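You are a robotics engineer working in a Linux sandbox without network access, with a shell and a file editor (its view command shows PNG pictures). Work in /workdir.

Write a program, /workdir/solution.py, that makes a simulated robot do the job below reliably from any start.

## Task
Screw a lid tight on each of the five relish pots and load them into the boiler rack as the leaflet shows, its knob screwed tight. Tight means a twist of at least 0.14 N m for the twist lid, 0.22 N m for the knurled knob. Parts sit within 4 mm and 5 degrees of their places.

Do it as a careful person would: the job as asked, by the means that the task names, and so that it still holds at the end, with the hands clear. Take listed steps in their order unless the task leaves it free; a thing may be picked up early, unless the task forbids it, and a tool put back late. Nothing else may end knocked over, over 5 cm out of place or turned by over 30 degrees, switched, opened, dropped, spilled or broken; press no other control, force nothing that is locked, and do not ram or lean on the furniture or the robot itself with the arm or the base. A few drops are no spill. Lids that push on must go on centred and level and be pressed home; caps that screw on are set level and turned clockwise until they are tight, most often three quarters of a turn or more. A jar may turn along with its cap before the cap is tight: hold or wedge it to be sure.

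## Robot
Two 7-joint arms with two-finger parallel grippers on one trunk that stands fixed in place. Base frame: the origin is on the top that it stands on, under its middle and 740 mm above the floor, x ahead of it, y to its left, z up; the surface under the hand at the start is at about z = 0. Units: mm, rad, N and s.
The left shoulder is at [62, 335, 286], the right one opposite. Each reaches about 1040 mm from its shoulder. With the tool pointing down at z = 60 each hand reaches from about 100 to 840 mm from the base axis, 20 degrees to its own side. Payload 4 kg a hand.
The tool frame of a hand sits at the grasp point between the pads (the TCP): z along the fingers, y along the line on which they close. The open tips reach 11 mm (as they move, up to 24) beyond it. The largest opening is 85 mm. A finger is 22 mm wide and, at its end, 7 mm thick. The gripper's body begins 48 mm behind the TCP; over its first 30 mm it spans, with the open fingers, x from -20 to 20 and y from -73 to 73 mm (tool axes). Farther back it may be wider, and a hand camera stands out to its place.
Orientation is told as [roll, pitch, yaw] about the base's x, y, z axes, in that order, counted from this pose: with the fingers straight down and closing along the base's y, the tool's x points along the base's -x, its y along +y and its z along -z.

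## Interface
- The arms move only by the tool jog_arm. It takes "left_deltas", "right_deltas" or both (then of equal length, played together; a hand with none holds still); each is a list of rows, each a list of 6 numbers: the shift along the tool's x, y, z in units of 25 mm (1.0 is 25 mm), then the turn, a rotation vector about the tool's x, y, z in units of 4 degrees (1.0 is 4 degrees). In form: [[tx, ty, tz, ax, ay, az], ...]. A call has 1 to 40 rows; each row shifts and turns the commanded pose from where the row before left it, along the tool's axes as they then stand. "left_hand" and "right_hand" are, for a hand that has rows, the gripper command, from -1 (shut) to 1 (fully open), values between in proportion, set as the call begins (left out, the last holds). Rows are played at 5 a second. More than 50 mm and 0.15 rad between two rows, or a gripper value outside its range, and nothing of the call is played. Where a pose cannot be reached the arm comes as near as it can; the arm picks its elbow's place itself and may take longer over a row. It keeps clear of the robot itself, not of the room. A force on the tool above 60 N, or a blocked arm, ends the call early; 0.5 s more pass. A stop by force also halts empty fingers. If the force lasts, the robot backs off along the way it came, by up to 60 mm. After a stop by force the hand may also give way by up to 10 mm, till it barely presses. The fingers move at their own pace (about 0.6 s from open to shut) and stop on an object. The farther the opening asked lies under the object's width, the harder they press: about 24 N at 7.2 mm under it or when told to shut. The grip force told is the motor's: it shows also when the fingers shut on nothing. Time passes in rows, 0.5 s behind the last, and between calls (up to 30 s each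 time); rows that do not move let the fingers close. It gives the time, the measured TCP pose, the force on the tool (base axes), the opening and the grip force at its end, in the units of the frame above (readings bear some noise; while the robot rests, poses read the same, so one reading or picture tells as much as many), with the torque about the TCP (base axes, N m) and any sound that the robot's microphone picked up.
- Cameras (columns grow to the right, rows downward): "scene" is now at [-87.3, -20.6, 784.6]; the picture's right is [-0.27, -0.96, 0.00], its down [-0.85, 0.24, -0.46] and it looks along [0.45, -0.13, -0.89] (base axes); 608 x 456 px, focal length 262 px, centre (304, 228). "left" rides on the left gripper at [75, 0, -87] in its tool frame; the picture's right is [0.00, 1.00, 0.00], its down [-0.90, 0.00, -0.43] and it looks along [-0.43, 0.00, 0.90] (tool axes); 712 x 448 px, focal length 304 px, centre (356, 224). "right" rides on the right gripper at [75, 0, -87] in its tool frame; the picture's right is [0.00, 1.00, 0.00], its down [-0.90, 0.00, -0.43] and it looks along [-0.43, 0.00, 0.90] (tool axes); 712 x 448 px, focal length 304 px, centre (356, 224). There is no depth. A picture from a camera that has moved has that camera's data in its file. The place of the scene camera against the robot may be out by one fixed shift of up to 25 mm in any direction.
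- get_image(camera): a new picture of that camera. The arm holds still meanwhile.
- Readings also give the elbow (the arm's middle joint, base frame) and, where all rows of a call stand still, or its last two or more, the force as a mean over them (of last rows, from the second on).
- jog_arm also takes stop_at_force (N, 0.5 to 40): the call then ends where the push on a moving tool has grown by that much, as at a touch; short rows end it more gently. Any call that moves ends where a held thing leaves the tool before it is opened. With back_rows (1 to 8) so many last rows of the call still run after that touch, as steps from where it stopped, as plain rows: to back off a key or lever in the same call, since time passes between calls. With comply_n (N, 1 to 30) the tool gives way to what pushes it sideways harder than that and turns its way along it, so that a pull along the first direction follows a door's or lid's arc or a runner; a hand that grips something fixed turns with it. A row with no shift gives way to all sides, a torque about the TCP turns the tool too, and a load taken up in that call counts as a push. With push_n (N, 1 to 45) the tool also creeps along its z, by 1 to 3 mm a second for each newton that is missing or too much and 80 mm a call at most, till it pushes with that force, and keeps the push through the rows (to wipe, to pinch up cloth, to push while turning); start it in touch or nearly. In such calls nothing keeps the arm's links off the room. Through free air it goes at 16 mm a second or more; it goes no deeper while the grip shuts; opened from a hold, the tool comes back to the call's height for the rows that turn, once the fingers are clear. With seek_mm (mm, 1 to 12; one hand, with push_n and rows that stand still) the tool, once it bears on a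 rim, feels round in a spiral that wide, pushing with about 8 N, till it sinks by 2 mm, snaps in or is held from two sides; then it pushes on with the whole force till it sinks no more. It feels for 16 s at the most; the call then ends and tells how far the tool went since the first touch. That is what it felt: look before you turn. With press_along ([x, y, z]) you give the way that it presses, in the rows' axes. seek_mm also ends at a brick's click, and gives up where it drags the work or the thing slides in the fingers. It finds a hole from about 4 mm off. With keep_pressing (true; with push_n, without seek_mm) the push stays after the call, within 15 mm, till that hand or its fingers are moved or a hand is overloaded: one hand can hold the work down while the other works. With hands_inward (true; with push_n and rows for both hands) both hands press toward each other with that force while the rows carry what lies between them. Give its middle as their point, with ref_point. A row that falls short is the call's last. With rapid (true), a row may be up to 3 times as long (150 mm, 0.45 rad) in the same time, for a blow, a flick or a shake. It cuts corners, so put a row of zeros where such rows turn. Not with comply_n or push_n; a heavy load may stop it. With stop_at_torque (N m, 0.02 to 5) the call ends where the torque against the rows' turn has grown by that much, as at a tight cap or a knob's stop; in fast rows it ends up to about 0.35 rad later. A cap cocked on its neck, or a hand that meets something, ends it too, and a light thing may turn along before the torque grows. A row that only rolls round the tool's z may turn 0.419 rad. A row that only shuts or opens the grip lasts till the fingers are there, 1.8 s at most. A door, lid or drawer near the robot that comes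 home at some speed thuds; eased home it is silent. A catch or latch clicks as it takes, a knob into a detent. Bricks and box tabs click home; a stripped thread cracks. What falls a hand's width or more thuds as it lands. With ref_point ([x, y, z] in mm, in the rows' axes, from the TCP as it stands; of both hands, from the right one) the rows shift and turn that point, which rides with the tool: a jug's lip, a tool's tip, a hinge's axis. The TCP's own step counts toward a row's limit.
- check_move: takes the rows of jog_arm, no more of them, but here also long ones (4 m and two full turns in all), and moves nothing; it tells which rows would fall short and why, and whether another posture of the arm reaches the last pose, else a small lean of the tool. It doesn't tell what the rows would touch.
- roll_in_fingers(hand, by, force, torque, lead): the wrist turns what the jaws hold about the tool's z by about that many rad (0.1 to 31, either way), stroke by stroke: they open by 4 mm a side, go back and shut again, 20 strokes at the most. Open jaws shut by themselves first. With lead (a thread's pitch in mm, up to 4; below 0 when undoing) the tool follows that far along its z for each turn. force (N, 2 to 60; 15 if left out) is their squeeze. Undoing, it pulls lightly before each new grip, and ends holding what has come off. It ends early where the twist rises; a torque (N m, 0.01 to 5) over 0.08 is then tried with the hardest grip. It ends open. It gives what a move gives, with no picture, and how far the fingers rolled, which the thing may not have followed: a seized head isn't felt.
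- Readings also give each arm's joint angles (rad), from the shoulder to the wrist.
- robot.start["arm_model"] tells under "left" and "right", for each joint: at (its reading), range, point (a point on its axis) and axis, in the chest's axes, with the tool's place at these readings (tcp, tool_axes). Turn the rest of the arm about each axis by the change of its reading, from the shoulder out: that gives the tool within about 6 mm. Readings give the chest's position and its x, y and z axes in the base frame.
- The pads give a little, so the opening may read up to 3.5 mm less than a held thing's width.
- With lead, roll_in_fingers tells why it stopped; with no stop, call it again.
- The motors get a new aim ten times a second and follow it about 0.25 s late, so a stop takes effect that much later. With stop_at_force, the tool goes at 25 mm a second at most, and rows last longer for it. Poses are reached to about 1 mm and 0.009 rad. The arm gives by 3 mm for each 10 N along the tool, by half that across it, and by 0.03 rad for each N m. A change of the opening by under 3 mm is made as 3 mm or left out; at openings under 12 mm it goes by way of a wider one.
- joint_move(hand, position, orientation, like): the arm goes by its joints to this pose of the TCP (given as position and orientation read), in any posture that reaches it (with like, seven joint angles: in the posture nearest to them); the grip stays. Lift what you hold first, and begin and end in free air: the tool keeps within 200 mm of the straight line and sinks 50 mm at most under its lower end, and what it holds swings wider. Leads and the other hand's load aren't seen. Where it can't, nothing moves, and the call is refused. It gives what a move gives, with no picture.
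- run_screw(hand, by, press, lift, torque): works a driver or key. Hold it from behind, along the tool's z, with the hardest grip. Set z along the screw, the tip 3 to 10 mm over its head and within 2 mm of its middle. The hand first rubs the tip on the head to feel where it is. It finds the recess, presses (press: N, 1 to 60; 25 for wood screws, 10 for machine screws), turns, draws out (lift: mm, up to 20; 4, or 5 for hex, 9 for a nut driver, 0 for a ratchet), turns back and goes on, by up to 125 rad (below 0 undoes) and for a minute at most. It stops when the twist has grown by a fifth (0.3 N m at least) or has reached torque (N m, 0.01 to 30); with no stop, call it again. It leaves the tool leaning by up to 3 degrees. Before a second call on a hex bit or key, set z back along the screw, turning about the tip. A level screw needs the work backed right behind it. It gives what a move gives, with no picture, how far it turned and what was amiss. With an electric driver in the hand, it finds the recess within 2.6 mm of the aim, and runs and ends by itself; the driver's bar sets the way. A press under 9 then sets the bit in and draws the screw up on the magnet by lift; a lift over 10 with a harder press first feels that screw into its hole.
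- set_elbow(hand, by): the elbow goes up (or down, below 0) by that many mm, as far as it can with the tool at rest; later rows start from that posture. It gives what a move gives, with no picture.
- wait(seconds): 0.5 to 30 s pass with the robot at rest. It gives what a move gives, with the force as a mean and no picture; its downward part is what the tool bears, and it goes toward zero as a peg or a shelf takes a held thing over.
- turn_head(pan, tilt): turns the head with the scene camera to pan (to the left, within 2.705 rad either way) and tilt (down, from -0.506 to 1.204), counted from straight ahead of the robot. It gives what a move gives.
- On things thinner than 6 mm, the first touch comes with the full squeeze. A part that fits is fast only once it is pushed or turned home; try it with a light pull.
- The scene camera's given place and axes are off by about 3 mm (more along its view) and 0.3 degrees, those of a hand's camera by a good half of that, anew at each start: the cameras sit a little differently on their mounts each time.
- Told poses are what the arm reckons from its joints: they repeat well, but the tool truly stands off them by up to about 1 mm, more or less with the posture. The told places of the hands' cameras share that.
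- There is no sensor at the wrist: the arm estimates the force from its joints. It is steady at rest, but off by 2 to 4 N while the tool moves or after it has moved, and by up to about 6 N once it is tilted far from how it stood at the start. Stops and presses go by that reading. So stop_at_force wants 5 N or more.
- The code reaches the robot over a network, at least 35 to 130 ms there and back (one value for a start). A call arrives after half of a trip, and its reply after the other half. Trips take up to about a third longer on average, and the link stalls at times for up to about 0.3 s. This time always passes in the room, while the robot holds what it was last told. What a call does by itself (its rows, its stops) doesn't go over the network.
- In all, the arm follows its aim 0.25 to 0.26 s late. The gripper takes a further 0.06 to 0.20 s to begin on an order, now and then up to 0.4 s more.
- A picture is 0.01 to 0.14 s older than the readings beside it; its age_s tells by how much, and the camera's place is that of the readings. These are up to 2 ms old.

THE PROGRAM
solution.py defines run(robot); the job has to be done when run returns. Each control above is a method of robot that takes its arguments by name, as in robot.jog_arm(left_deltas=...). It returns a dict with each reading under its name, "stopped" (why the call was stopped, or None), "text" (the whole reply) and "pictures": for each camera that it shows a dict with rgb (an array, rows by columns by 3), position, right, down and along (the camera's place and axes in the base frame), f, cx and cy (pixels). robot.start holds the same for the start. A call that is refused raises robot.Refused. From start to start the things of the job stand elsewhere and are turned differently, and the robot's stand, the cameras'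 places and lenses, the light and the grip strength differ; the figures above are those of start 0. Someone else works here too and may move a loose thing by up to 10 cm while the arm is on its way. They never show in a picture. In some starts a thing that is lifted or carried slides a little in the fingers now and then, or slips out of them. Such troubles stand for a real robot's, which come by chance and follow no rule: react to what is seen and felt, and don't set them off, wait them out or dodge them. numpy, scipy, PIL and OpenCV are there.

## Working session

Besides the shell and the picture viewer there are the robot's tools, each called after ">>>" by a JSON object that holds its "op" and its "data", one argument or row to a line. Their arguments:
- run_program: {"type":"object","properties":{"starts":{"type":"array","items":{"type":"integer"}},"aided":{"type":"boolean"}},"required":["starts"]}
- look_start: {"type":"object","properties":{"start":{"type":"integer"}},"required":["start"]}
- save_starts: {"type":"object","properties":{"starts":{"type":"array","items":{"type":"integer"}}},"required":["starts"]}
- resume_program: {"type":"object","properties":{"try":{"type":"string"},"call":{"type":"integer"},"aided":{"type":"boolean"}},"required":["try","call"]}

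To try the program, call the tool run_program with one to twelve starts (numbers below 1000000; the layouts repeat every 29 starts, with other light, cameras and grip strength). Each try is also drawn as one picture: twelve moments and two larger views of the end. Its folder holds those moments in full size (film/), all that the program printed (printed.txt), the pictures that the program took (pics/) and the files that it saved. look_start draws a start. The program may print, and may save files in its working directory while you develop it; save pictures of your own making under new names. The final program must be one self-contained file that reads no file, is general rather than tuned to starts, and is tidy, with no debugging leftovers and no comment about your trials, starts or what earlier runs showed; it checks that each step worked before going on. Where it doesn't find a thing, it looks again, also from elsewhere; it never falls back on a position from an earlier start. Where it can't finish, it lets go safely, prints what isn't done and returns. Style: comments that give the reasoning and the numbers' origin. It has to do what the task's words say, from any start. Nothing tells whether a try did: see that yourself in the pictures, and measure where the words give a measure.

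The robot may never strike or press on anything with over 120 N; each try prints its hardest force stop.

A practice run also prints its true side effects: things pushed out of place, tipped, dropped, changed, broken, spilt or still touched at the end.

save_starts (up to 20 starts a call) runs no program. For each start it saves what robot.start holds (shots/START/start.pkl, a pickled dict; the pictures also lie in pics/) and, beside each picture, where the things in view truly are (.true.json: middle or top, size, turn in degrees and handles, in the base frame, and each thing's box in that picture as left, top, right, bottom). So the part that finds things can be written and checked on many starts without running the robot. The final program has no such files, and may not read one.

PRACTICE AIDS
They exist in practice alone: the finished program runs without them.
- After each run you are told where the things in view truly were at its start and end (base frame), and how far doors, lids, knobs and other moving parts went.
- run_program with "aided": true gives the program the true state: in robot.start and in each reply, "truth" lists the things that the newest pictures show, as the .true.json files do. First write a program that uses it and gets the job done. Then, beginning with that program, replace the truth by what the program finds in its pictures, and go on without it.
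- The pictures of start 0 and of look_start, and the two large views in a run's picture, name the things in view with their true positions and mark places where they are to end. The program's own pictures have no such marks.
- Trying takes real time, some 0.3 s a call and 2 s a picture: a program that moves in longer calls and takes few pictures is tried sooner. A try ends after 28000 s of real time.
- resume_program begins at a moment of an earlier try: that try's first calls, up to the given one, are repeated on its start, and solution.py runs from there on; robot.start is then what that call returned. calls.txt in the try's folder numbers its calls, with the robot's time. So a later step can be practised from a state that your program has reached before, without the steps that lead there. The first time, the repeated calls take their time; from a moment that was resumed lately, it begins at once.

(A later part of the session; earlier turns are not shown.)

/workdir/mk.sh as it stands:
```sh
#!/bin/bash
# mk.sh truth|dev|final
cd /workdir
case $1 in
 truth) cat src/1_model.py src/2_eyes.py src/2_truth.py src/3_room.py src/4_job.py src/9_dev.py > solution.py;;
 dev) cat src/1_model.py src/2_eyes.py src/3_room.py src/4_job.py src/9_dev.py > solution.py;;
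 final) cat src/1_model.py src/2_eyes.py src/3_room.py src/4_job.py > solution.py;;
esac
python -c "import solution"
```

```bash
cd /workdir && cat src/9_dev.py dev/mkres.py dev/endchk.py dev/divang.py
```

```text
# ======== development logging ========
import json as _json, time as _time, traceback as _tb
_SHORT={'boiler rack':'R','ring divider':'V','relish pot':'P','twist lid':'L','clamp disc':'D','knurled knob':'K'}
_KIND={'rack':'R','divider':'V','pot':'P','closed pot':'P','lid':'L','disc':'D','knob':'K'}
class _Proxy:
    def __init__(s,robot):
        s._r=robot; s.start=robot.start; s.Refused=robot.Refused; s.n=0; s.log=open('log.txt','w'); s.pics=open('pics.jsonl','w'); s.job=None; s.last=robot.start; s.step=''; s.truth=None
    def say(s,*a): print(*a,file=s.log); s.log.flush()
    def __getattr__(s,name):
        def f(**k):
            who='/'.join(x.name for x in _tb.extract_stack()[:-1] if x.name not in ('call','play','follow','f','run','attempt','<module>','_run','<lambda>','_run_module_as_main','_run_code','take','shot','from_hand','main'))[-60:]
            try: o=getattr(s._r,name)(**k)
            except s.Refused as e:
                s.say('REFUSED',name,who,e); raise
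            s.n+=1
            if name=='get_image':
                c=k['camera']; p=o['pictures'][c]; arm=[a for a in s.job.arms if a.name==c]
                ld=arm[0].load if arm else None; s.truth=o.get('truth')
                rec=dict(n=s.n,step=s.step,who=who,cam=c,position=np.array(p['position']).tolist(),truth=o.get('truth'),
                  read={q:np.array(s.last[c+'_'+q]).tolist() for q in ('position','orientation','grip_width')} if arm else None,
                  load=dict(kind=ld.thing.kind.name,offset=ld.offset.tolist(),lean=float(ld.lean),angle=float(ld.angle)) if ld else None,
                  things=[(t.kind.name,t.foot.tolist(),float(t.angle),t in s.job.room.loaded) for t in s.job.room.loose+s.job.room.loaded])
                print(_json.dumps(rec),file=s.pics); s.pics.flush(); s.say(s.n,'PIC',c,who)
            elif name=='check_move':
                if 'every row is in reach' not in o['text']: s.say(s.n,'CHECK',who,o['text'][:300].replace('\n',' | '))
            else:
                s.last=o
                h=k.get('hand') or ('left' if 'left_deltas' in k else 'right')
                ex=[l for l in o['text'].split('\n') if not l.startswith(('left_','right_','chest','clock','head','stopped')) and 'joints allow' not in l]
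                opt={a:b for a,b in k.items() if 'deltas' not in a and a not in('hand','like','orientation','position','press_along')}
                rows=np.array(k.get(h+'_deltas',[[0]*6])).sum(0)*[25,25,25,4,4,4]
                tr=''; g='left' if h=='right' else 'right'
                if o.get('truth') and (o[h+'_position'][2]<145 or 'tighten_lid' in who):
                    tr=' '.join('%s(%d,%d,%d y%d t%d)'%(_SHORT[t['name']],*t['centre'][:2],t['foot_top_z'][0],t['yaw'],t['tilt']) for t in o['truth'] if t['name'] in _SHORT and (apart(t['centre'],o[h+'_position'])<25))
                s.say(s.n,o['clock'],h[0],name[:5] if name!='jog_arm' else '',who[-34:],'dz%.0f a%.0f'%(rows[2],rows[5]),{a:round(b,2) for a,b in opt.items()} or '',o[h+'_position'],'F',o[h+'_wrist_force'],'Tz',o[h+'_ft_torque'][2],*(['other',o[g+'_wrist_force'],o[g+'_ft_torque'][2]] if 'tighten_lid' in who else []),'w',o[h+'_grip_width'],o[h+'_gripper_force'],'q',np.round(o[h+'_joint angles'],1).tolist(),('STOP '+o['stopped'][:110]) if o['stopped'] else '',ex or '',tr)
            return o
        return f
def _dump(j):
    T=lambda t:(t.kind.name,t.foot.tolist(),float(t.angle),float(t.blur),t.done)
    r=j.room
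    return dict(table=[list(map(float,r.table.low)),list(map(float,r.table.high))],leaflet=[r.leaflet.front.tolist(),atan2(r.leaflet.back[1],r.leaflet.back[0])],loose=list(map(T,r.loose)),loaded=list(map(T,r.loaded)),
      shifts={k:v.tolist() for k,v in j.eyes.shifts.items()},sought=[k.name for k in j.eyes.sought],troubled=j.troubled,lost=j.lost and j.lost.name,working=j.working.name,
      parking={a.name:(p.at.tolist(),p.yaw) for a,p in j.parking.items()},opening={a.name:a.opening for a in j.arms},
      load=(T(j.working.load.thing),j.working.load.offset.tolist(),float(j.working.load.lean),float(j.working.load.angle)) if j.working.load else None)
def _save(j,n):
    if j.surveyed:
        with open('states.jsonl','a') as f: print(_json.dumps(dict(n=n,**_dump(j))),file=f)
def _load(j,d):
    K={k.name:k for k in(*KINDS,CLOSED_POT)}; T=lambda t:Thing(K[t[0]],np.array(t[1]),*t[2:]); r=j.room
    r.table=Table(*d['table']); r.leaflet=Leaflet(np.array(d['leaflet'][0]),d['leaflet'][1]); r.loose=list(map(T,d['loose'])); r.loaded=list(map(T,d['loaded']))
    for k,v in d['shifts'].items(): j.eyes.shifts[k]=np.array(v)
    j.eyes.sought=KINDS if 'closed pot' not in d['sought'] else tuple(K[k] for k in d['sought']); j.troubled=d['troubled']; j.surveyed=True; j.lost=K.get(d.get('lost')); j.rack=r.known(RACK)[0]; j.divider=(j.placed(DIVIDER) or [None])[0]
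    for a in j.arms:
        j.parking[a]=Pose(np.array(d['parking'][a.name][0]),d['parking'][a.name][1]); r.rest(a,j.parking[a],WIDE_OPEN); a.opening=a.opening_sent=d['opening'][a.name]
        if a.name==d['working']:
            j.working=a
            if d['load']: a.load=Load(T(d['load'][0]),np.array(d['load'][1]),*d['load'][2:])
_run=run
def run(robot):
    import builtins
    px=_Proxy(robot); t0=_time.time()
    init,todo=Job.__init__,Job.to_do
    def i2(self,r):
        px.job=self; init(self,r)
        if '_STATE' in globals(): _load(self,_STATE)
    def t2(self):
        steps=todo(self)
        if steps:
            px.step=steps[0][0]; px.say('=====',px.step,'call',px.n,'real %.0f cpu %.0f'%(_time.time()-t0,_time.process_time()))
            _save(self,px.n)
            if px.n>globals().get('_LIMIT',1e9): raise SystemExit
        return steps
    Job.__init__,Job.to_do=i2,t2
    sc=Picture.scores
    def sc2(*a,**k):
        px.sc=sc(*a,**k); return px.sc
    Picture.scores=sc2
    mr,ml,me=Eyes.measure_rack,Eyes.measure_load,Eyes.measure
    def near(kind,foot):
        c=[t for t in (px.truth or []) if _SHORT.get(t['name'])==_KIND[kind.name]]
        if not c: return ''
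        t=min(c,key=lambda t:apart(t['centre'],foot)); f=np.array([*t['centre'][:2],t['foot_top_z'][0]])
        if kind is DIVIDER: f=f-6.3*heading(radians(t['yaw']-90))
        return 'err %s yaw %.1f tilt %.1f'%((foot-f).round(1).tolist(),t['yaw'],t['tilt'])
    def mr2(self,picture,rack):
        f=rack.foot; ok=mr(self,picture,rack); px.say('    RACK',ok,np.round(px.sc,2).tolist(),'moved',(rack.foot-f).round(1).tolist()[:2],near(RACK,rack.foot)); return ok
    def ml2(picture,arm):
        f=arm.load_foot(); ok=ml(picture,arm); px.say('    LOAD',arm.load.thing.kind.name,ok,'slid',(arm.load_foot()-f).round(1).tolist(),near(arm.load.thing.kind,arm.load_foot())); return ok
    def me2(picture,thing,reach=8.0,least=0.7):
        f=thing.foot; ok=me(picture,thing,reach,least); px.say('    MEAS',thing.kind.name,ok,'like %.2f'%picture.likeness(thing.kind,np.array([*thing.foot,thing.angle]),0.3),'moved',(thing.foot-f).round(1).tolist()[:2],near(thing.kind,thing.foot)); return ok
    Eyes.measure_rack,Eyes.measure_load,Eyes.measure=mr2,staticmethod(ml2),staticmethod(me2)
    ff=Eyes.fit_fallen
    def ff2(self,pictures,kind,place):
        import sys; L={}
        def prof(fr,ev,arg):
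            if ev=='return' and fr.f_code.co_name=='fit_fallen': L.update(fr.f_locals)
        t=_time.process_time(); sys.setprofile(prof); o=ff(self,pictures,kind,place); sys.setprofile(None)
        f=L['best']; a=f.axis; c=[np.isfinite(L['inside']).mean(),np.nanmean(L['inside']),np.nanmean(L['around'])]
        T=[t for t in (px.truth or []) if _SHORT.get(t['name'])==_KIND[kind.name] and apart(t['centre'],place)<70 and (t['tilt']>1 or t['foot_top_z'][0]<50)]
        px.say('    FALLEN',kind.name,bool(o),'at',place.round().tolist(),np.round(c,2).tolist(),'middle',f.middle.round(1).tolist(),'tilt %.0f way %.0f bottom %.1f cpu %.0f'%(np.degrees(acos(a[2])),np.degrees(atan2(a[1],a[0])),f.bottom,_time.process_time()-t),[(t['centre'],t['tilt']) for t in T]); return o
    Eyes.fit_fallen=ff2
    mh=Eyes.measure_holes
    def mh2(self,picture,rack):
        a=rack.angle; mh(self,picture,rack); j=px.job; T={t['name']:t['yaw'] for t in px.truth or []}
        px.say('    HOLES changed %.1f'%np.degrees(wrap(rack.angle-a,FIFTH)),'miss %.1f'%np.degrees(j.off_pattern(j.divider.angle)) if j.divider else '','true miss',-((T.get('ring divider',0)-T.get('boiler rack',0)+36)%72-36))
    Eyes.measure_holes=mh2
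    def pr(*a,**k):
        if 'file' not in k:
            px.say('>>>',*a)
            if a and str(a[0]).isupper(): return
        builtins.print(*a,**k)
    globals()['print']=pr
    try: _run(px)
    except SystemExit: pass
    except Exception:
        px.say(_tb.format_exc()); raise
    px.say('===== end call',px.n,'real %.0f cpu %.0f'%(_time.time()-t0,_time.process_time()))
    if px.last.get('truth') is not None:
        o=robot.get_image(camera='scene')
        px.say('END',' '.join('%s(%d,%d,%d y%d t%d)'%(_SHORT[t['name']],*t['centre'][:2],t['foot_top_z'][0],t['yaw'],t['tilt']) for t in o['truth'] if t['name'] in _SHORT))
"""mkres.py run n [limit]: solution.py that resumes from the saved state at my call n; prints the robot's call number"""
import sys,json,os,subprocess
run,n=sys.argv[1],int(sys.argv[2]); f=f'/workdir/runs/{run}/states.jsonl'
if os.path.exists(f): d=[d for d in map(json.loads,open(f)) if d['n']==n][-1]
else:
    sys.path.insert(0,'/workdir/dev'); from ev import *
    X=Replay(run); X.survey(); X.calib(); r=[r for r in X.R if r['n']>n][0]; R=X.room
    T=lambda t:(t[0],t[1],t[2],1.0,t[0] in('divider','closed pot'))
    park=lambda sd:([60+380*cos(radians(25)),sd*(330+380*sin(radians(25))),400],sd*radians(25))
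    d=dict(table=[list(map(float,R.table.low)),list(map(float,R.table.high))],leaflet=[R.leaflet.front.tolist(),atan2(R.leaflet.back[1],R.leaflet.back[0])],loose=[T(t) for t in r['things'] if not t[3]],loaded=[T(t) for t in r['things'] if t[3]],
      shifts={k:v.tolist() for k,v in X.eyes.shifts.items()},sought=['rack','disc','divider','pot','closed pot','lid','knob'],troubled=True,working=r['cam'],parking=dict(left=park(1),right=park(-1)),opening=dict(left=0,right=68),load=None)
subprocess.run(['/workdir/mk.sh','dev'])
open('/workdir/solution.py','a').write(f'\n_STATE={d!r}\n_LIMIT={sys.argv[3] if len(sys.argv)>3 else 1e9}\n')
"""end state against the nominal places in the rack's frame, from the aided logs"""
import sys,re,glob,numpy as np
for f in sorted(g for p in sys.argv[1:] for g in glob.glob(f'/workdir/runs/{p}/log.txt')):
    L=[l for l in open(f) if l.startswith('END')]
    if not L: continue
    T=[(k,*map(int,v)) for k,*v in re.findall(r'(\w)\((-?\d+),(-?\d+),(-?\d+) y(-?\d+) t(\d+)\)',L[-1])]
    R=[t for t in T if t[0]=='R']; V=[t for t in T if t[0]=='V']
    if not R or not V: print(f.split('/')[-2],'not in view'); continue
    R,V=R[0],V[0]; miss=(V[4]-R[4]+36)%72-36
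    seats=np.array([[R[1]+56*np.cos(a),R[2]+56*np.sin(a)] for a in np.radians(R[4]-90+72*np.arange(5))])
    d=[round(float(np.linalg.norm(seats-t[1:3],axis=1).min()),1) for t in T if t[0]=='L']
    print(f.split('/')[-2],'divider off',miss,'lids off',d)
import sys,json
for run in sys.argv[1:]:
    out=[];last=None
    for r in map(json.loads,open(f'/workdir/runs/{run}/pics.jsonl')):
        T={t['name']:t for t in r['truth'] or []}
        if 'ring divider' in T and 'boiler rack' in T and abs(T['ring divider']['foot_top_z'][0]-4)<2:
            m=(T['ring divider']['yaw']-T['boiler rack']['yaw']+36)%72-36
            if m!=last: out.append('%d:%s:%+d'%(r['n'],r['step'].split()[0][:7]+r['step'].split()[-1][:3],m))
            last=m
    print(run,' '.join(out))
```

```bash
cd /workdir && python - <<'E'
import json,numpy as np
for run,n in (('053_start226',555),('053_start235',535),('053_start232',517)):
    S=[json.loads(l) for l in open(f'runs/{run}/states.jsonl')]
    out=[]
    for d in S:
        R=[t for t in d['loose']+d['loaded'] if t[0]=='rack'][0]
        V=[t for t in d['loaded'] if t[0]=='divider']
        out.append((d['n'],round(np.degrees(R[2]),1),round(np.degrees(V[0][2]),1) if V else None))
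    print(run,out[:4],[o for o in out if o[0]==n])
E
grep -n "=====" runs/053_start226/log.txt | tail -12; python dev/divang.py 053_start226 053_start235 053_start232
```

```text
053_start226 [(42, np.float64(-10.7), None), (65, np.float64(37.9), np.float64(19.9)), (66, np.float64(37.9), np.float64(19.9)), (77, np.float64(37.9), np.float64(19.9))] [(555, np.float64(31.0), np.float64(13.0))]
053_start235 [(47, np.float64(-5.9), None), (66, np.float64(-1.1), np.float64(53.1)), (81, np.float64(0.3), np.float64(52.6)), (89, np.float64(0.3), np.float64(52.6))] [(535, np.float64(-1.5), np.float64(50.9))]
053_start232 [(34, np.float64(-2.1), None), (54, np.float64(16.8), np.float64(71.1)), (55, np.float64(17.6), np.float64(71.3)), (63, np.float64(17.6), np.float64(71.3))] [(517, np.float64(16.1), np.float64(69.8))]
505:===== setting the lids call 433 real 1106 cpu 107
529:===== lifting a pot to tighten its lid call 453 real 1165 cpu 109
539:===== tightening a lid call 461 real 1189 cpu 110
564:===== seating a pot call 487 real 1256 cpu 111
577:===== setting the lids call 496 real 1282 cpu 112
603:===== lifting a pot to tighten its lid call 518 real 1348 cpu 114
613:===== tightening a lid call 526 real 1368 cpu 115
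641:===== seating a pot call 555 real 1439 cpu 116
657:===== setting the disc call 567 real 1530 cpu 117
707:===== setting the knob call 613 real 1645 cpu 121
737:===== tightening the knob call 640 real 1761 cpu 123
818:===== end call 720 real 2097 cpu 124
053_start226 65:settingdiv:+0 274:clearinup:-7 329:seatingpot:-8 456:liftinglid:-7 567:seatingpot:-6
053_start235 66:settingdiv:-1 97:seatingpot:-2 136:seatingpot:-1 168:seatingpot:-2 189:liftinglid:-3 323:liftinglid:-2 498:liftinglid:-3 512:tightenlid:-4
053_start232 54:settingdiv:-1 72:seatingpot:+0 246:liftinglid:-1 445:seatingpot:-3
```

```bash
cd /workdir && cat src/1_model.py | head -460
```

```text
"""Load the boiler rack in the leaflet's order: divider, pots, lids, clamp disc, knob.

Lengths are in mm, angles in rad, and places in the base frame, with the table at z = 0.
The parts' sizes were measured in close pictures and with the fingers' opening.
"""
import heapq
from collections import Counter, defaultdict
from copy import copy
from dataclasses import dataclass, replace
from functools import lru_cache
from itertools import chain, islice, product
from math import acos, atan2, cos, pi, radians, sin, sqrt, tan

import cv2
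import numpy as np
from scipy.optimize import differential_evolution, least_squares, minimize
from scipy.spatial.transform import Rotation

UP = np.array([0.0, 0.0, 1.0])


class Trouble(Exception):
    """A step did not go as it should; the message says how."""


def heading(angle):
    return np.array([cos(angle), sin(angle), 0.0])


def wrap(angle, period=2 * pi):
    return (angle + period / 2) % period - period / 2


def apart(a, b):
    """Distance between two places as seen from above."""
    return float(np.hypot(a[0] - b[0], a[1] - b[1]))


def swung(place, axis, angle):
    """The place after a turn about the vertical through another."""
    return axis + Rotation.from_rotvec(angle * UP).apply(place - axis)


def circle(radius, z, count):
    angles = np.arange(count) * 2 * pi / count
    return np.column_stack([radius * np.cos(angles), radius * np.sin(angles), np.full(count, z)])


# ---------------------------------------------------------------------------- the parts

@dataclass(frozen=True)
class Kind:
    name: str
    count: int
    solids: tuple        # stacked cylinders (radius, top) that enclose it
    width: float = 0.0   # what the opening reads when it is held
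    tips: float = 0.0    # height of the fingertips over its foot when it is held

    @property
    def radius(self):
        return self.solids[0][0]

    @property
    def height(self):
        return self.solids[-1][1]

    def on_its_side(self):
        """The same part when it lies on its side and is pinched by its ends."""
        solid = float(np.hypot(self.radius, self.height / 2)), 2 * self.radius
        return replace(self, solids=(solid,), width=self.height, tips=self.radius)


RACK = Kind("rack", 1, ((94, 4), (7, 103)))
# Taken by the hub, with the tips clear of the rings and the palm clear of the rack's stud.
DIVIDER = Kind("divider", 1, ((88, 29), (12.5, 52)), width=24, tips=33)
# Taken by the body, which ends 50 up, with the tips over the divider's rings.
POT = Kind("pot", 5, ((27, 68),), width=54, tips=33)
# The fingers thicken 5 mm over their tips; held so high, they pass over the neighbouring lids.
LID = Kind("lid", 5, ((26.5, 11),), width=52, tips=3.5)
DISC = Kind("disc", 1, ((69.5, 3), (13, 18)), width=26, tips=5)
KNOB = Kind("knob", 1, ((18, 33),), width=36, tips=15)
KINDS = (RACK, DISC, DIVIDER, POT, LID, KNOB)   # in the order in which they are told apart
# A pot with its lid on is taken by the lid, with the tips just over the glass's shoulder.
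CLOSED_POT = Kind("closed pot", 5, ((27, 70.3),), width=52, tips=53)
POTS = (POT, CLOSED_POT)
# An open pot that has jammed between the others has only its neck free.
POT_BY_NECK = Kind("pot", 5, ((27, 68),), width=46, tips=53)

FIFTH = 2 * pi / 5
RING_ORBIT = 56.0              # from the divider's hub to the middle of a ring
RING_PLAY = 1.5                # how far a pot can stand from that middle
RING_TO_HOLES = radians(-18)   # the leaflet shows the rings so far from the rack's straight rows of holes
PLATE_TOP, RING_TOP, POST_TOP, STUD_TOP = 4.0, 33.0, 75.0, 103.0
LID_STARTS, LID_HOME = 66.3, 63.3   # a lid's foot where its thread begins, and half a turn later
KNOB_STARTS, KNOB_HOME = 100.7, 93.0   # the same for the knob, which takes six turns
KNOB_PITCH = 1.25                   # M8


@dataclass(eq=False)
class Thing:
    kind: Kind
    foot: np.ndarray     # the middle of its underside
    angle: float = 0.0   # towards a ring (divider) or along a straight row of holes (rack)
    blur: float = 0.0    # how far off its place may be
    done: bool = False   # screwed tight or, for the divider, turned as the leaflet shows

    def ring(self, index):
        return self.foot + RING_ORBIT * heading(self.angle + index * FIFTH)


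# These parts may come to lie another way up when they fall. Their shapes are given as cylinders
# (colour, radius, from, to) along the axis, about its middle. Of a pot only the relish shows.
SHAPES = {LID: [("gold", 25.8, -5, 5)],
          KNOB: [("black", 12, -15, 8), ("black", 17, 8, 15)],
          POT: [("red", 24.5, -30, 17), ("red", 21.3, 17, 30)],
          CLOSED_POT: [("red", 24.5, -33, 14), ("red", 21.3, 14, 23), ("gold", 25.8, 23, 33)]}
# What each is then held as, and how far along the axis; the first way is the better one.
HOLDS = {LID: [(LID, 0)], KNOB: [(KNOB, 10)],
         POT: [(POT, -6), (POT_BY_NECK, 28)], CLOSED_POT: [(POT, -9), (CLOSED_POT, 28)]}


@dataclass
class Fallen:
    kind: Kind
    middle: np.ndarray
    turn: Rotation       # from upright

    @property
    def axis(self):
        return self.turn.apply(UP)

    def hulls(self):
        return [self.middle + self.turn.apply(np.vstack([circle(radius, z, 16) for z in ends]))
                for _, radius, *ends in SHAPES[self.kind]]

    @property
    def bottom(self):
        return np.vstack(self.hulls())[:, 2].min()


# ---------------------------------------------------------------------------- the arms

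# From the robot's arm model: the shoulder, the three lengths from there to the TCP, and the
# distances from shoulder to wrist that the elbow's range leaves, less a margin.
SHOULDER = np.array([60.0, 330.0, 286.0])
UPPER_ARM, FOREARM, HAND = 421.0, 314.0, 310.0
NEAREST, FARTHEST = 255.0, 722.0
WIDE_OPEN = 85.0
PAD_HALF_WIDTH = 11.0
CAMERA = np.array([75.0, 0.0, -87.0])   # in tool axes


def tip_reach(opening):
    """How far the fingertips lie beyond the TCP: they swing on 57 mm links, from 11 to 24."""
    return 10.7 + 0.96 * (sqrt(57.15 ** 2 - (opening / 2 - 4.9) ** 2) - 43)


@dataclass(frozen=True)
class Pose:
    """A tool pose whose fingers close level, so that a held thing stays upright.

    yaw is the heading of the camera's side; with lean the fingers point that way.
    """
    at: np.ndarray
    yaw: float
    lean: float = 0.0

    @property
    def axes(self):
        x = heading(self.yaw) * cos(self.lean) + UP * sin(self.lean)
        z = heading(self.yaw) * sin(self.lean) - UP * cos(self.lean)
        return np.column_stack([x, heading(self.yaw - pi / 2), z])

    def moved(self, shift):
        return Pose(self.at + shift, self.yaw, self.lean)

    def raised(self, by):
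        return self.moved(UP * by)

    def level(self, z):
        return self.raised(z - self.at[2])

    def back(self, by):
        return self.moved(-by * self.axes[:, 2])

    def approach(self):
        """Poses along the fingers' own line, closely enough spaced to check the way in."""
        return [self.back(by) for by in (0, 15, 30, 55, 90)]


def holding(kind, foot, yaw, lean):
    """The pose in which the pads' middle line, 10 mm behind the tips, crosses the thing's axis."""
    crossing = foot + UP * (kind.tips + PAD_HALF_WIDTH * abs(sin(lean)) + 10 * cos(lean))
    return Pose(crossing, yaw, lean).back(tip_reach(kind.width) - 10)


def line(start, end, step=40.0):
    """Poses along a straight move, within a row's limits of 50 mm and 0.15 rad."""
    shift, turn, tilt = end.at - start.at, wrap(end.yaw - start.yaw), end.lean - start.lean
    count = int(max(np.linalg.norm(shift) / step, np.hypot(turn, tilt) / 0.125)) + 1
    return [Pose(start.at + shift * s, start.yaw + turn * s, start.lean + tilt * s)
            for s in np.arange(1, count + 1) / count]


@lru_cache
def hand_spheres(opening):
    """Spheres (x, y, z, radius) in tool axes that stand for the fingers, body, camera and wrist."""
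    tip, face = tip_reach(opening), opening / 2
    half = [(x, face + 3.5, tip - back, 3.5) for x in (-8, 0, 8) for back in (3.5, 12, 22, 33)]
    half += [(x, face + 9, tip - back, 5) for x in (-3, 3) for back in (10, 20, 30, 40)]
    half += [(x, face + out, tip - back, 8) for x in (-8, 8) for out, back in ((12, 44), (26, 50))]
    half += [(x, y, z, 13) for x in (-8, 8) for y in (20, 40, 60) for z in (-60, -80)]
    half += [(x, y, -92, 20) for x in (50, 78) for y in (10, 30)]
    middle = [(0, 0, -60, 13), (0, 0, -105, 40)] + [(0, 0, z, 46) for z in (-150, -200, -250, -HAND)]
    return np.array(half + [(x, -y, z, r) for x, y, z, r in half] + middle, float)


@dataclass
class Load:
    thing: Thing
    offset: np.ndarray   # its foot in tool axes
    lean: float          # the tool's lean, with which it stands upright
    angle: float         # its angle less the tool's yaw


class Arm:
    def __init__(self, link, name):
        self.link, self.name = link, name
        self.side = 1 if name == "left" else -1
        self.shoulder = SHOULDER * [1, self.side, 1]
        self.load = None
        self.opening = self.opening_sent = WIDE_OPEN   # a new opening goes out with the next rows
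        self.aim_at, self.aim_axes = self.at, self.axes

    def reading(self, name):
        return np.array(self.link.readings[f"{self.name}_{name}"], float)

    @property
    def at(self):
        return self.reading("position")

    @property
    def axes(self):
        return Rotation.from_euler("xyz", self.reading("orientation")).as_matrix() @ np.diag([-1.0, 1, -1])

    @property
    def width(self):
        return float(self.reading("grip_width"))

    @property
    def twist(self):
        """The torque on the tool about the vertical. Its offset is steady only while the arm rests."""
        return float(self.reading("ft_torque")[2])

    @property
    def turned_over(self):
        """Whether the shoulder or the wrist is in its mirrored posture, half a turn round in two joints."""
        _, raised, upper_roll, _, fore_roll, *_ = self.reading("joint angles")
        return (raised < 0 and abs(upper_roll) > 1.2) or abs(fore_roll) > 2

    @property
    def pose(self):
        """The commanded pose. The last joint's reading tells which way round the wrist is wound."""
        x, y, z = self.aim_axes.T
        roughly = self.azimuth(self.aim_at) - 0.7 * self.side * self.reading("joint angles")[6]
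        return Pose(self.aim_at, roughly + wrap(atan2(y[0], -y[1]) - roughly), atan2(x[2], -z[2]))

    def azimuth(self, place):
        """The heading from the shoulder. With that yaw the last joint is in the middle of its range."""
        return atan2(place[1] - self.shoulder[1], place[0] - self.shoulder[0])

    def yaws(self, place, yaw, period, limit=radians(130)):
        """The yaws that differ from this by whole periods and twist the wrist within a limit, least first."""
        least = wrap(yaw - self.azimuth(place), period)
        twists = sorted(least + period * np.arange(-2, 3), key=abs)
        return [self.azimuth(place) + twist for twist in twists if abs(twist) <= limit]

    def polar(self, pose):
        """A pose as seen from the shoulder: azimuth, distance, height, twist and lean."""
        azimuth = self.azimuth(pose.at)
        return np.array([azimuth, apart(pose.at, self.shoulder), pose.at[2], pose.yaw - azimuth, pose.lean])

    def cartesian(self, corner):
        azimuth, distance, z, twist, lean = corner
        return Pose(self.shoulder + distance * heading(azimuth), azimuth + twist, lean).level(z)

    def sweep(self, corners, step):
        """Poses that run evenly between polar corners: they stay in reach and within the wrist's stops."""
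        poses = [self.cartesian(corners[0])]
        for a, b in zip(corners, corners[1:]):
            pieces = int(max(abs(b[0] - a[0]) / 0.3, abs(b[3] - a[3]) / 1.2)) + 1
            for corner in np.linspace(a, b, pieces + 1)[1:]:
                poses += line(poses[-1], self.cartesian(corner), step)
        return poses

    def joints(self, pose):
        """Elbow and wrist with the elbow straight up, or None if the pose is out of reach."""
        along = pose.axes[:, 2]
        wrist = pose.at - HAND * along
        span = np.linalg.norm(wrist - self.shoulder)
        if not NEAREST < span < FARTHEST or apart(wrist, self.shoulder) < 120:
            return None
        out = (wrist - self.shoulder) / span
        up = (UP - out * out[2]) / sqrt(1 - out[2] ** 2)
        ahead = (span ** 2 + UPPER_ARM ** 2 - FOREARM ** 2) / (2 * span)
        elbow = self.shoulder + out * ahead + up * sqrt(UPPER_ARM ** 2 - ahead ** 2)
        # The wrist bends by 2.04 rad at most.
        return (elbow, wrist) if (wrist - elbow) @ along > FOREARM * cos(1.98) else None

    def cramp(self, pose):
        """By how much the wrist is too near the shoulder for the elbow to stay up of itself."""
        return max(0.0, 350 - apart(pose.back(HAND).at, self.shoulder))

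    def winds(self, pose):
        """Whether the wrist would bend more to the side than down, from where it may turn over."""
        elbow, wrist = self.joints(pose)
        side, along = heading(self.azimuth(wrist) + pi / 2), pose.axes[:, 2]
        return abs(along @ side) > max(0.1, 2 * along @ np.cross(side, wrist - elbow) / FOREARM)

    def spheres(self, pose, opening, load=None):
        """Spheres for the hand with its load, and for the arm with the elbow first; None if out of reach."""
        joints = self.joints(pose)
        if joints is None:
            return None
        hand = hand_spheres(opening).copy()
        hand[:, :3] = pose.at + hand[:, :3] @ pose.axes.T
        if load:
            foot = pose.at + pose.axes @ load.offset
            radius, top = load.thing.kind.solids[0]
            rim = [circle(r - 3, z, int(r / 3)) for r in np.arange(radius, 10, -20) for z in (3, top)]
            rim = foot + np.vstack(rim)
            hand = np.vstack([hand, np.column_stack([rim, np.full(len(rim), 3)])])
        elbow, wrist = joints
        links = np.vstack([np.linspace(elbow, (self.shoulder + elbow) / 2, 5), np.linspace(elbow, wrist, 7)])
        return hand, np.column_stack([links, np.full(len(links), 46)])

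    def pose_for(self, foot, yaw):
        """The pose that puts the load's foot there."""
        pose = Pose(foot, yaw, self.load.lean)
        return pose.moved(-pose.axes @ self.load.offset)

    def load_foot(self):
        return self.at + self.axes @ self.load.offset

    def carried(self):
        """The load as it now stands."""
        return replace(self.load.thing, foot=self.load_foot(), angle=self.pose.yaw + self.load.angle)

    def rows(self, poses):
        at, axes, rows = self.aim_at, self.aim_axes, []
        for pose in poses:
            turn = Rotation.from_matrix(axes.T @ pose.axes).as_rotvec(degrees=True)
            rows.append([*(axes.T @ (pose.at - at) / 25), *(turn / 4)])
            at, axes = pose.at, pose.axes
        return np.array(rows).tolist()

    def play(self, rows, **options):
        """Play rows and keep track of the commanded pose. Returns why it stopped, or None."""
        if self.opening != self.opening_sent:
            options[f"{self.name}_hand"] = min(2 * self.opening / WIDE_OPEN - 1, 1.0)
        stopped = self.link.call("jog_arm", **{f"{self.name}_deltas": rows}, **options)["stopped"]
        self.opening_sent = self.opening
        for row in np.array(rows):
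            self.aim_at = self.aim_at + self.aim_axes @ row[:3] * 25
            self.aim_axes = self.aim_axes @ Rotation.from_rotvec(row[3:] * 4, degrees=True).as_matrix()
        # The tool scatters by half a mm round its aim, so a reading corrects the reckoned aim
        # only in part. After a stop or a larger miss the reading is all there is to go by.
        miss = Rotation.from_matrix(self.aim_axes.T @ self.axes).as_rotvec()
        lost = stopped or np.linalg.norm(self.at - self.aim_at) > 2 or np.linalg.norm(miss) > 0.02
        trust = 1.0 if lost else 0.3
        self.aim_at = self.aim_at + trust * (self.at - self.aim_at)
        self.aim_axes = self.aim_axes @ Rotation.from_rotvec(trust * miss).as_matrix()
        return stopped

    def follow(self, poses):
        """Move through free air. Two rows of rest at the end let the next picture be still."""
        poses = poses + poses[-1:] * 2
        for first in range(0, len(poses), 40):
            stopped = self.play(self.rows(poses[first:first + 40]))
            if stopped:
                raise Trouble(f"the {self.name} arm {stopped}")

    def go(self, *corners, step=30.0, within=4.0):
        """Move in straight lines, and correct until the tool is within so many mm of the last pose."""
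        goal = corners[-1]
        for _ in range(4):
            self.follow([pose for a, b in zip((self.pose, *corners), corners) for pose in line(a, b, step)])
            if np.linalg.norm(self.at - goal.at) < within:
                return
            corners = [goal]
        if np.linalg.norm(self.at - goal.at) > 4:
            raise Trouble(f"the {self.name} hand did not get to its aim")

    def feel(self, pose, step=2.0):
        """Move until something is touched; 7 N is over the 4 N that the estimate may be off."""
        step = max(step, np.linalg.norm(pose.at - self.aim_at) / 38)
        return bool(self.play(self.rows(line(self.pose, pose, step)), stop_at_force=7))

    def spin(self, angle, per_row, **options):
        """Turn clockwise, as seen from above, about the tool's own axis."""
        count = int(np.ceil(abs(angle) / per_row))
        return self.play([[0, 0, 0, 0, 0, float(np.degrees(angle)) / count / 4]] * count, **options)

    def press(self, force, **options):
        """Push straight down on the spot."""
        return self.play([[0] * 6] * 5, push_n=force, press_along=(-self.aim_axes[2]).tolist(), **options)

    def ease(self):
        """Take a push of 6 N off: the arm has given by 1.8 mm under it."""
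        self.play([[0, 0, -1.8 / 25, 0, 0, 0]])

    def grip(self, opening):
        self.opening = opening
        self.play([[0] * 6] * 2)

    def can_follow(self, poses):
        """Ask the robot, which also knows its own body and its present posture."""
        rows = self.rows(poses[:-1][::len(poses) // 39 + 1] + poses[-1:])
        return "every row is in reach" in self.link.call("check_move", **{f"{self.name}_deltas": rows})["text"]

    def lift_elbow(self, stray):
        """Jogging lets the elbow stray sideways, towards the wall or the mast: from so far, bring it back up."""
        joints = self.joints(self.pose)
        if joints and np.linalg.norm(self.reading("elbow") - joints[0]) > stray:
            self.link.call("set_elbow", hand=self.name, by=300)
            self.aim_at, self.aim_axes = self.at, self.axes

    def unwind(self, pose):
        """Go by the joints to an upright pose, with the elbow up and the wrist untwisted."""
        elbow, wrist = self.joints(pose)
        upper, fore = (elbow - self.shoulder) / UPPER_ARM, (wrist - elbow) / FOREARM
        raised, bent = atan2(upper @ heading(pose.yaw), upper[2]), acos(upper @ fore)
        self.link.call("joint_move", hand=self.name, position=pose.at.tolist(),
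                       orientation=[0, 0, wrap(pose.yaw + pi)],
                       like=[-self.side * pose.yaw, raised, 0, bent, 0, pi - raised - bent, 0])
        self.aim_at, self.aim_axes = self.at, self.axes


class Link:
    """The robot and its newest readings."""

    def __init__(self, robot):
        self.robot, self.readings = robot, robot.start

    def call(self, control, **arguments):
        try:
            reply = getattr(self.robot, control)(**arguments)
        except self.robot.Refused as refusal:
            raise Trouble(f"{control} was refused: {refusal}") from refusal
        if "left_position" in reply:
            self.readings = reply
        return reply
```

```bash
cd /workdir && python dev/mkres.py 053_start226 555 && cat >> solution.py <<'E'
for _k in ('loose','loaded'): _STATE[_k]=[(t[0],t[1],radians(37.9),*t[3:]) if t[0]=='rack' else t for t in _STATE[_k]]
_LIMIT=40
E
python -c "import solution"; grep -n "seating\|^555\|^554\|^556" runs/053_start226/log.txt | tail -4 | cut -c1-200; sed -n '553,557p' runs/053_start226/calls.txt | cut -c1-160
```

```text
564:===== seating a pot call 487 real 1256 cpu 111
639:554 982.3 r  tighten_lid/park/take_way dz-75 a21  [448.2, -301.1, 392.4] F [-1.0, 3.9, -1.7] Tz 0.12 other [-0.2, -1.1, -1.9] -0.19 w 85.1 0.1 q [0.6, 0.1, 0.6, 1.5, -0.1, 1.5, 0.1]   
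640:555 983.7 r  tighten_lid/park/take_way dz-9 a4  [440.2, -329.6, 399.9] F [-1.9, 1.1, -3.1] Tz 0.08 other [-0.3, -1.0, -1.9] -0.19 w 85.1 0.0 q [0.5, 0.2, 0.6, 1.4, -0.1, 1.6, 0.1]   
641:===== seating a pot call 555 real 1439 cpu 116
553 980.1 s jog_arm
554 982.3 s jog_arm
555 983.7 s jog_arm
556 984.1 s check_move
557 989.5 s jog_arm
```

>>> {"op": "resume_program", "data": {
  "try": "053_start226",
  "call": 555,
  "aided": true
}}

```text
start 226: the program ran to its end; ended at 1098 s after 73 calls; force stops 0; side effects: none; picture: runs/054_start226/film.png
truly, at the start (base frame, mm): boiler rack middle [523.0, 37.0, 52.0], turned -178.0 degrees; ring divider middle [56.0, 166.0, 26.0], turned 169.0 degrees; relish pot middle [624.0, 232.0, 34.0], turned 80.0 degrees; relish pot middle [718.0, 239.0, 34.0], turned -96.0 degrees; relish pot middle [901.0, 91.0, 34.0], turned 65.0 degrees; relish pot middle [747.0, 71.0, 34.0], turned -110.0 degrees; relish pot middle [694.0, -75.0, 34.0], turned 45.0 degrees; clamp disc middle [896.0, -60.0, 9.0], turned 44.0 degrees; twist lid middle [428.0, 210.0, 6.0], turned -20.0 degrees; twist lid middle [277.0, 147.0, 6.0], turned -168.0 degrees; twist lid middle [367.0, 29.0, 6.0], turned 163.0 degrees; twist lid middle [346.0, -72.0, 6.0], turned 180.0 degrees; twist lid middle [255.0, -73.0, 6.0], turned 178.0 degrees; knurled knob middle [523.0, 225.0, 17.0], turned -51.0 degrees; leaflet middle [528.0, -285.0, 133.0], turned -173.0 degrees
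truly, at the end (base frame, mm): boiler rack middle [523.0, 36.0, 52.0], turned -178.0 degrees; ring divider middle [524.0, 42.0, 30.0], turned -177.0 degrees; relish pot middle [522.0, 93.0, 38.0], turned 16.0 degrees; relish pot middle [493.0, -10.0, 38.0], turned 160.0 degrees; relish pot middle [561.0, -5.0, 38.0], turned 44.0 degrees; relish pot middle [470.0, 52.0, 38.0], turned -96.0 degrees; relish pot middle [577.0, 56.0, 38.0], turned 48.0 degrees; clamp disc middle [523.0, 36.0, 84.0], turned 44.0 degrees; twist lid middle [522.0, 93.0, 69.0], turned -87.0 degrees; twist lid middle [493.0, -10.0, 69.0], turned 112.0 degrees; twist lid middle [577.0, 56.0, 69.0], turned 140.0 degrees; twist lid middle [470.0, 52.0, 69.0], turned 129.0 degrees; twist lid middle [561.0, -5.0, 69.0], turned 97.0 degrees; knurled knob middle [523.0, 225.0, 17.0], turned -51.0 degrees; leaflet middle [528.0, -285.0, 133.0], turned -173.0 degrees
```

```bash
cd /workdir && cut -c1-230 runs/054_start226/log.txt | sed -n 10,60p
```

```text
8 999.7 l  seat_pot/insert/feel dz3 a0 {'stop_at_force': 7} [553.4, -12.7, 77.7] F [-0.5, 3.6, 2.5] Tz 0.05 w 51.7 45.0 q [0.4, 0.9, -0.4, 1.2, 0.3, 1.1, 0.2]   P(553,-13,4 y37 t1) L(553,-13,63 y89 t1)
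9 1001.3 l  seat_pot/leave/let_go/grip dz0 a0 {'left_hand': 0.41} [553.3, -12.6, 77.8] F [0.4, 2.1, -0.8] Tz -0.01 w 60.4 0.1 q [0.4, 0.9, -0.4, 1.2, 0.3, 1.1, 0.2]   P(553,-13,4 y37 t0) L(553,-13,63 y89 t0)
10 1003.0 l  seat_pot/leave/go dz-107 a0  [552.8, -13.1, 182.4] F [-0.5, -0.9, -0.6] Tz 0.11 w 60.4 0.0 q [0.4, 0.8, -0.4, 1.0, 0.3, 1.3, 0.2]   
11 PIC left seat_pot/leave/look_at_rack/look
    RACK True [0.45, 0.45] moved [0.6, -0.2] err [2.4, -1.0, 0.0] yaw -178.0 tilt 0.0
    MEAS closed pot True like 2.48 moved [-0.2, 1.0] err [0.6, 0.8, -0.0] yaw 37.0 tilt 0.0
===== turning the divider call 11 real 31 cpu 3
12 PIC left turn_divider/look_at_rack/look
    RACK True [0.45, 0.45] moved [0.2, 0.0] err [2.6, -1.0, 0.0] yaw -178.0 tilt 0.0
    HOLES changed -0.5 miss 6.8 true miss 7.0
14 1005.7 l  by_pot/take_by_lid/travel/take_way dz-8 a1  [554.3, -13.2, 189.0] F [-2.1, 0.3, -1.6] Tz 0.12 w 60.4 0.0 q [0.4, 0.8, -0.4, 1.0, 0.3, 1.3, 0.3]   
15 PIC left turn_divider/turn_by_pot/take_by_lid/look_at_rack/look
    RACK True [0.43, 0.43] moved [0.2, 0.0] err [2.8, -1.0, 0.0] yaw -178.0 tilt 0.0
    MEAS closed pot True like 2.29 moved [-0.5, 1.1] err [0.6, 0.9, -0.0] yaw 37.0 tilt 0.0
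16 1007.7 l  divider/turn_by_pot/take_by_lid/go dz88 a-0  [553.2, -11.9, 100.8] F [-1.0, 0.3, -0.8] Tz -0.04 w 60.4 0.1 q [0.4, 0.9, -0.4, 1.2, 0.3, 1.1, 0.2]   P(553,-13,4 y37 t0) L(553,-13,63 y89 t0)
17 1009.7 l  _by_pot/take_by_lid/take_hold/feel dz24 a-0 {'stop_at_force': 7} [553.5, -12.1, 76.5] F [-0.4, 1.3, -1.2] Tz 0.02 w 60.4 0.1 q [0.4, 0.9, -0.4, 1.2, 0.3, 1.1, 0.2]   P(553,-13,4 y37 t0) L(553,-13,63 y89 t0)
18 1011.5 l  _by_pot/take_by_lid/take_hold/grip dz0 a0 {'left_hand': -1.0} [553.7, -12.3, 77.4] F [-2.6, -0.4, -1.5] Tz 0.0 w 51.7 44.0 q [0.4, 0.9, -0.4, 1.2, 0.3, 1.1, 0.2]   P(553,-13,4 y37 t1) L(554,-12,63 y89 t1)
19 1013.5 l  turn_divider/turn_by_pot/go dz-0 a-10  [556.8, -9.8, 77.7] F [-6.2, -1.6, 1.1] Tz 0.1 w 51.7 44.6 q [0.4, 0.9, -0.3, 1.2, 0.3, 1.1, 0.1]   P(556,-10,4 y46 t2) L(557,-10,63 y99 t2)
20 1015.1 l  turn_divider/turn_by_pot/go dz0 a-0  [561.1, -6.2, 77.3] F [-9.2, -1.7, 0.6] Tz 0.13 w 51.7 44.5 q [0.4, 0.9, -0.3, 1.2, 0.3, 1.1, 0.1]   P(561,-6,4 y47 t1) L(561,-6,63 y99 t1)
21 1016.5 l  turn_divider/turn_by_pot/go dz-0 a3  [560.3, -5.5, 77.0] F [-5.8, 1.2, 1.3] Tz 0.13 w 51.7 44.6 q [0.4, 0.9, -0.3, 1.2, 0.3, 1.1, 0.1]   P(561,-6,4 y44 t0) L(561,-6,63 y97 t0)
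22 1018.0 l  turn_divider/turn_by_pot/grip dz0 a0 {'left_hand': 0.41} [560.3, -5.5, 77.0] F [0.6, 1.5, -2.1] Tz 0.07 w 60.4 0.1 q [0.4, 0.9, -0.3, 1.2, 0.3, 1.1, 0.1]   P(561,-5,4 y44 t0) L(561,-5,63 y97 t0)
23 1019.8 l  turn_divider/go dz-108 a0  [562.6, -5.0, 185.3] F [1.0, 0.0, -2.4] Tz -0.09 w 60.4 0.1 q [0.4, 0.8, -0.3, 1.0, 0.3, 1.3, 0.2]   
24 PIC left turn_divider/look_at_rack/look
    RACK True [0.44, 0.44] moved [-0.8, 0.9] err [2.0, -1.1, 0.0] yaw -178.0 tilt 0.0
    HOLES changed 0.6 miss 0.1 true miss -1.0
===== setting the disc call 24 real 57 cpu 4
26 1025.7 l  sc/fetch/pick/travel/park/take_way dz-216 a-78  [404.2, 489.9, 400.0] F [-0.1, 1.1, -1.1] Tz 0.08 w 60.4 0.1 q [-0.4, 0.2, 0.0, 1.4, -0.0, 1.6, 0.0]   
28 1028.3 r  et_disc/fetch/pick/travel/take_way dz105 a-6  [584.5, -264.2, 306.6] F [-2.2, 1.2, -2.7] Tz 0.16 w 85.1 0.0 q [0.5, 0.4, 0.5, 1.4, -0.2, 1.2, 0.2]   
29 1029.8 r set_e ch/pick/travel/take_way/lift_elbow dz0 a0 {'by': 300} [584.4, -264.5, 306.8] F [-1.3, 0.9, -2.7] Tz 0.24 w 85.1 0.1 q [0.2, 0.4, 0.2, 1.4, -0.1, 1.2, 0.0]  ['right hand out of reach, approached as far as the arm 
30 1032.0 r  et_disc/fetch/pick/travel/take_way dz161 a-7  [744.6, -149.7, 195.4] F [-4.7, 0.1, -2.5] Tz 0.02 w 85.1 0.0 q [0.3, 0.7, 0.1, 1.3, -0.1, 0.7, 0.1]   
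31 1033.8 r  et_disc/fetch/pick/travel/take_way dz93 a-3  [820.6, -84.6, 139.5] F [-2.8, 0.7, -4.9] Tz 0.11 w 85.1 0.0 q [0.3, 0.9, 0.1, 1.1, -0.1, 0.5, 0.1]   
32 PIC right set_disc/fetch/pick/look
    MEAS disc True like 1.61 moved [0.0, 0.0] err [0.0, -1.1, 0.0] yaw 44.0 tilt 0.0
33 1035.8 r  set_disc/fetch/pick/go dz97 a-0 {'right_hand': -0.01} [871.2, -67.9, 58.2] F [-4.8, 1.3, -2.3] Tz 0.08 w 42.4 0.1 q [0.3, 1.2, 0.1, 0.8, -0.1, 0.6, 0.1]   
34 1037.0 r  set_disc/fetch/pick/go dz0 a0  [871.2, -67.9, 58.6] F [-4.8, 1.3, -2.3] Tz 0.08 w 42.4 0.1 q [0.3, 1.2, 0.1, 0.8, -0.1, 0.6, 0.1]   
35 1038.2 r  set_disc/fetch/pick/go dz0 a0  [871.2, -67.9, 58.5] F [-4.8, 1.3, -2.3] Tz 0.07 w 42.4 0.1 q [0.3, 1.2, 0.1, 0.8, -0.1, 0.6, 0.1]   
36 1039.3 r  set_disc/fetch/pick/go dz0 a0  [871.4, -68.7, 57.6] F [-4.1, 1.2, -3.0] Tz 0.05 w 42.4 0.1 q [0.3, 1.2, 0.1, 0.8, -0.1, 0.6, 0.1]   
37 PIC right set_disc/fetch/pick/look
    MEAS disc True like 1.88 moved [0.1, 0.1] err [0.1, -1.0, 0.0] yaw 44.0 tilt 0.0
38 1042.0 r  set_disc/fetch/pick/take_hold/feel dz32 a-0 {'stop_at_force': 7} [889.1, -63.9, 31.3] F [-3.8, 0.5, -2.3] Tz 0.18 w 42.4 0.0 q [0.3, 1.3, 0.1, 0.6, -0.1, 0.6, 0.1]   D(896,-60,0 y44 t0)
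39 1043.2 r  set_disc/fetch/pick/take_hold/grip dz0 a0 {'right_hand': -1.0} [889.0, -63.9, 31.1] F [-4.2, 0.4, -1.9] Tz 0.17 w 26.8 45.4 q [0.3, 1.3, 0.1, 0.6, -0.1, 0.6, 0.1]   D(897,-61,0 y44 t0)
40 1044.8 r  set_disc/fetch/pick/go dz-12 a-0  [888.3, -62.8, 45.5] F [-4.0, 1.4, -5.3] Tz 0.02 w 26.8 45.3 q [0.3, 1.3, 0.1, 0.7, -0.1, 0.6, 0.1]   D(896,-60,14 y44 t0)
42 1047.5 r  isc/fetch/put_down/travel/take_way dz-129 a-2  [830.6, -53.0, 166.1] F [-3.9, 0.7, -3.4] Tz 0.05 w 26.8 44.7 q [0.4, 1.0, 0.1, 0.9, -0.1, 0.7, 0.1]   
43 1049.7 r  isc/fetch/put_down/travel/take_way dz-7 a-10  [755.4, 92.2, 168.7] F [-3.8, 0.8, -4.0] Tz 0.04 w 26.8 44.8 q [0.6, 1.0, 0.0, 1.0, -0.1, 0.6, 0.0]   
44 1052.0 r  isc/fetch/put_down/travel/take_way dz15 a-8  [673.8, 199.5, 147.5] F [-3.2, 1.3, -3.8] Tz 0.03 w 26.8 44.3 q [0.7, 1.0, 0.0, 1.0, -0.0, 0.6, 0.0]   
45 1053.8 r  isc/fetch/put_down/travel/take_way dz80 a-0  [673.4, 199.8, 50.2] F [-4.7, 1.2, -4.1] Tz -0.18 w 26.8 45.4 q [0.7, 1.1, 0.0, 1.1, -0.0, 0.4, 0.0]   D(679,205,19 y67 t0)
46 PIC right set_disc/fetch/put_down
    LOAD disc True slid [0.0, 0.0, 0.0] err [0.2, -0.2, 0.1] yaw 67.0 tilt 0.0
47 1056.9 r  set_disc/fetch/put_down/feel dz20 a-0 {'stop_at_force': 7} [674.0, 200.0, 31.3] F [-3.4, 0.4, 0.7] Tz 0.13 w 26.8 45.0 q [0.7, 1.1, 0.0, 1.1, -0.0, 0.4, 0.0]   D(680,206,0 y67 t0)
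48 1058.3 r  et_disc/fetch/put_down/let_go/grip dz0 a0 {'right_hand': -0.01} [673.1, 199.4, 27.2] F [-2.5, 0.6, -3.4] Tz 0.07 w 42.0 0.0 q [0.7, 1.1, 0.0, 1.1, -0.0, 0.4, 0.0]   D(680,206,0 y67 t0)
49 1059.8 r  set_disc/fetch/put_down/go dz-90 a-0  [635.4, 166.4, 102.2] F [-3.2, 0.3, -2.7] Tz -0.05 w 42.0 0.0 q [0.7, 0.9, 0.0, 1.3, -0.0, 0.3, 0.0]   
```

```bash
cd /workdir && python dev/mkres.py 053_start235 535 26 && cat >> solution.py <<'E'
for _k in ('loose','loaded'): _STATE[_k]=[(t[0],t[1],radians(0.3),*t[3:]) if t[0]=='rack' else t for t in _STATE[_k]]
E
python -c "import solution"
```

```text
(no output)
```

>>> {"op": "resume_program", "data": {
  "try": "053_start235",
  "call": 535,
  "aided": true
}}

```text
start 235: the program ran to its end; ended at 974 s after 47 calls; force stops 0; side effects: none; picture: runs/055_start235/film.png
truly, at the start (base frame, mm): boiler rack middle [470.0, -50.0, 52.0], turned 0.0 degrees; ring divider middle [868.0, -165.0, 26.0], turned -119.0 degrees; relish pot middle [418.0, -291.0, 34.0], turned -52.0 degrees; relish pot middle [534.0, -199.0, 34.0], turned 166.0 degrees; relish pot middle [207.0, -224.0, 34.0], turned -8.0 degrees; relish pot middle [307.0, -134.0, 34.0], turned 93.0 degrees; relish pot middle [291.0, 21.0, 34.0], turned 10.0 degrees; clamp disc middle [131.0, 108.0, 9.0], turned 2.0 degrees; twist lid middle [628.0, -273.0, 6.0], turned 20.0 degrees; twist lid middle [611.0, -101.0, 6.0], turned -85.0 degrees; twist lid middle [629.0, 11.0, 6.0], turned 57.0 degrees; twist lid middle [744.0, 1.0, 6.0], turned -12.0 degrees; twist lid middle [787.0, 92.0, 6.0], turned -176.0 degrees; knurled knob middle [494.0, 102.0, 17.0], turned -170.0 degrees; leaflet middle [447.0, 266.0,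 133.0], turned -1.0 degrees
truly, at the end (base frame, mm): boiler rack middle [471.0, -51.0, 52.0], turned 0.0 degrees; ring divider middle [466.0, -52.0, 30.0], turned -74.0 degrees; relish pot middle [469.0, -106.0, 38.0], turned 50.0 degrees; relish pot middle [506.0, -7.0, 38.0], turned -147.0 degrees; relish pot middle [525.0, -68.0, 38.0], turned -25.0 degrees; relish pot middle [441.0, -4.0, 38.0], turned -164.0 degrees; relish pot middle [416.0, -67.0, 38.0], turned -13.0 degrees; clamp disc middle [131.0, 108.0, 9.0], turned 2.0 degrees; twist lid middle [416.0, -67.0, 69.0], turned -55.0 degrees; twist lid middle [506.0, -7.0, 69.0], turned -137.0 degrees; twist lid middle [441.0, -4.0, 69.0], turned -22.0 degrees; twist lid middle [469.0, -106.0, 69.0], turned -119.0 degrees; twist lid middle [525.0, -68.0, 69.0], turned 116.0 degrees; knurled knob middle [494.0, 102.0, 17.0], turned -170.0 degrees; leaflet middle [447.0, 266.0, 133.0], turned -1.0 degrees
```

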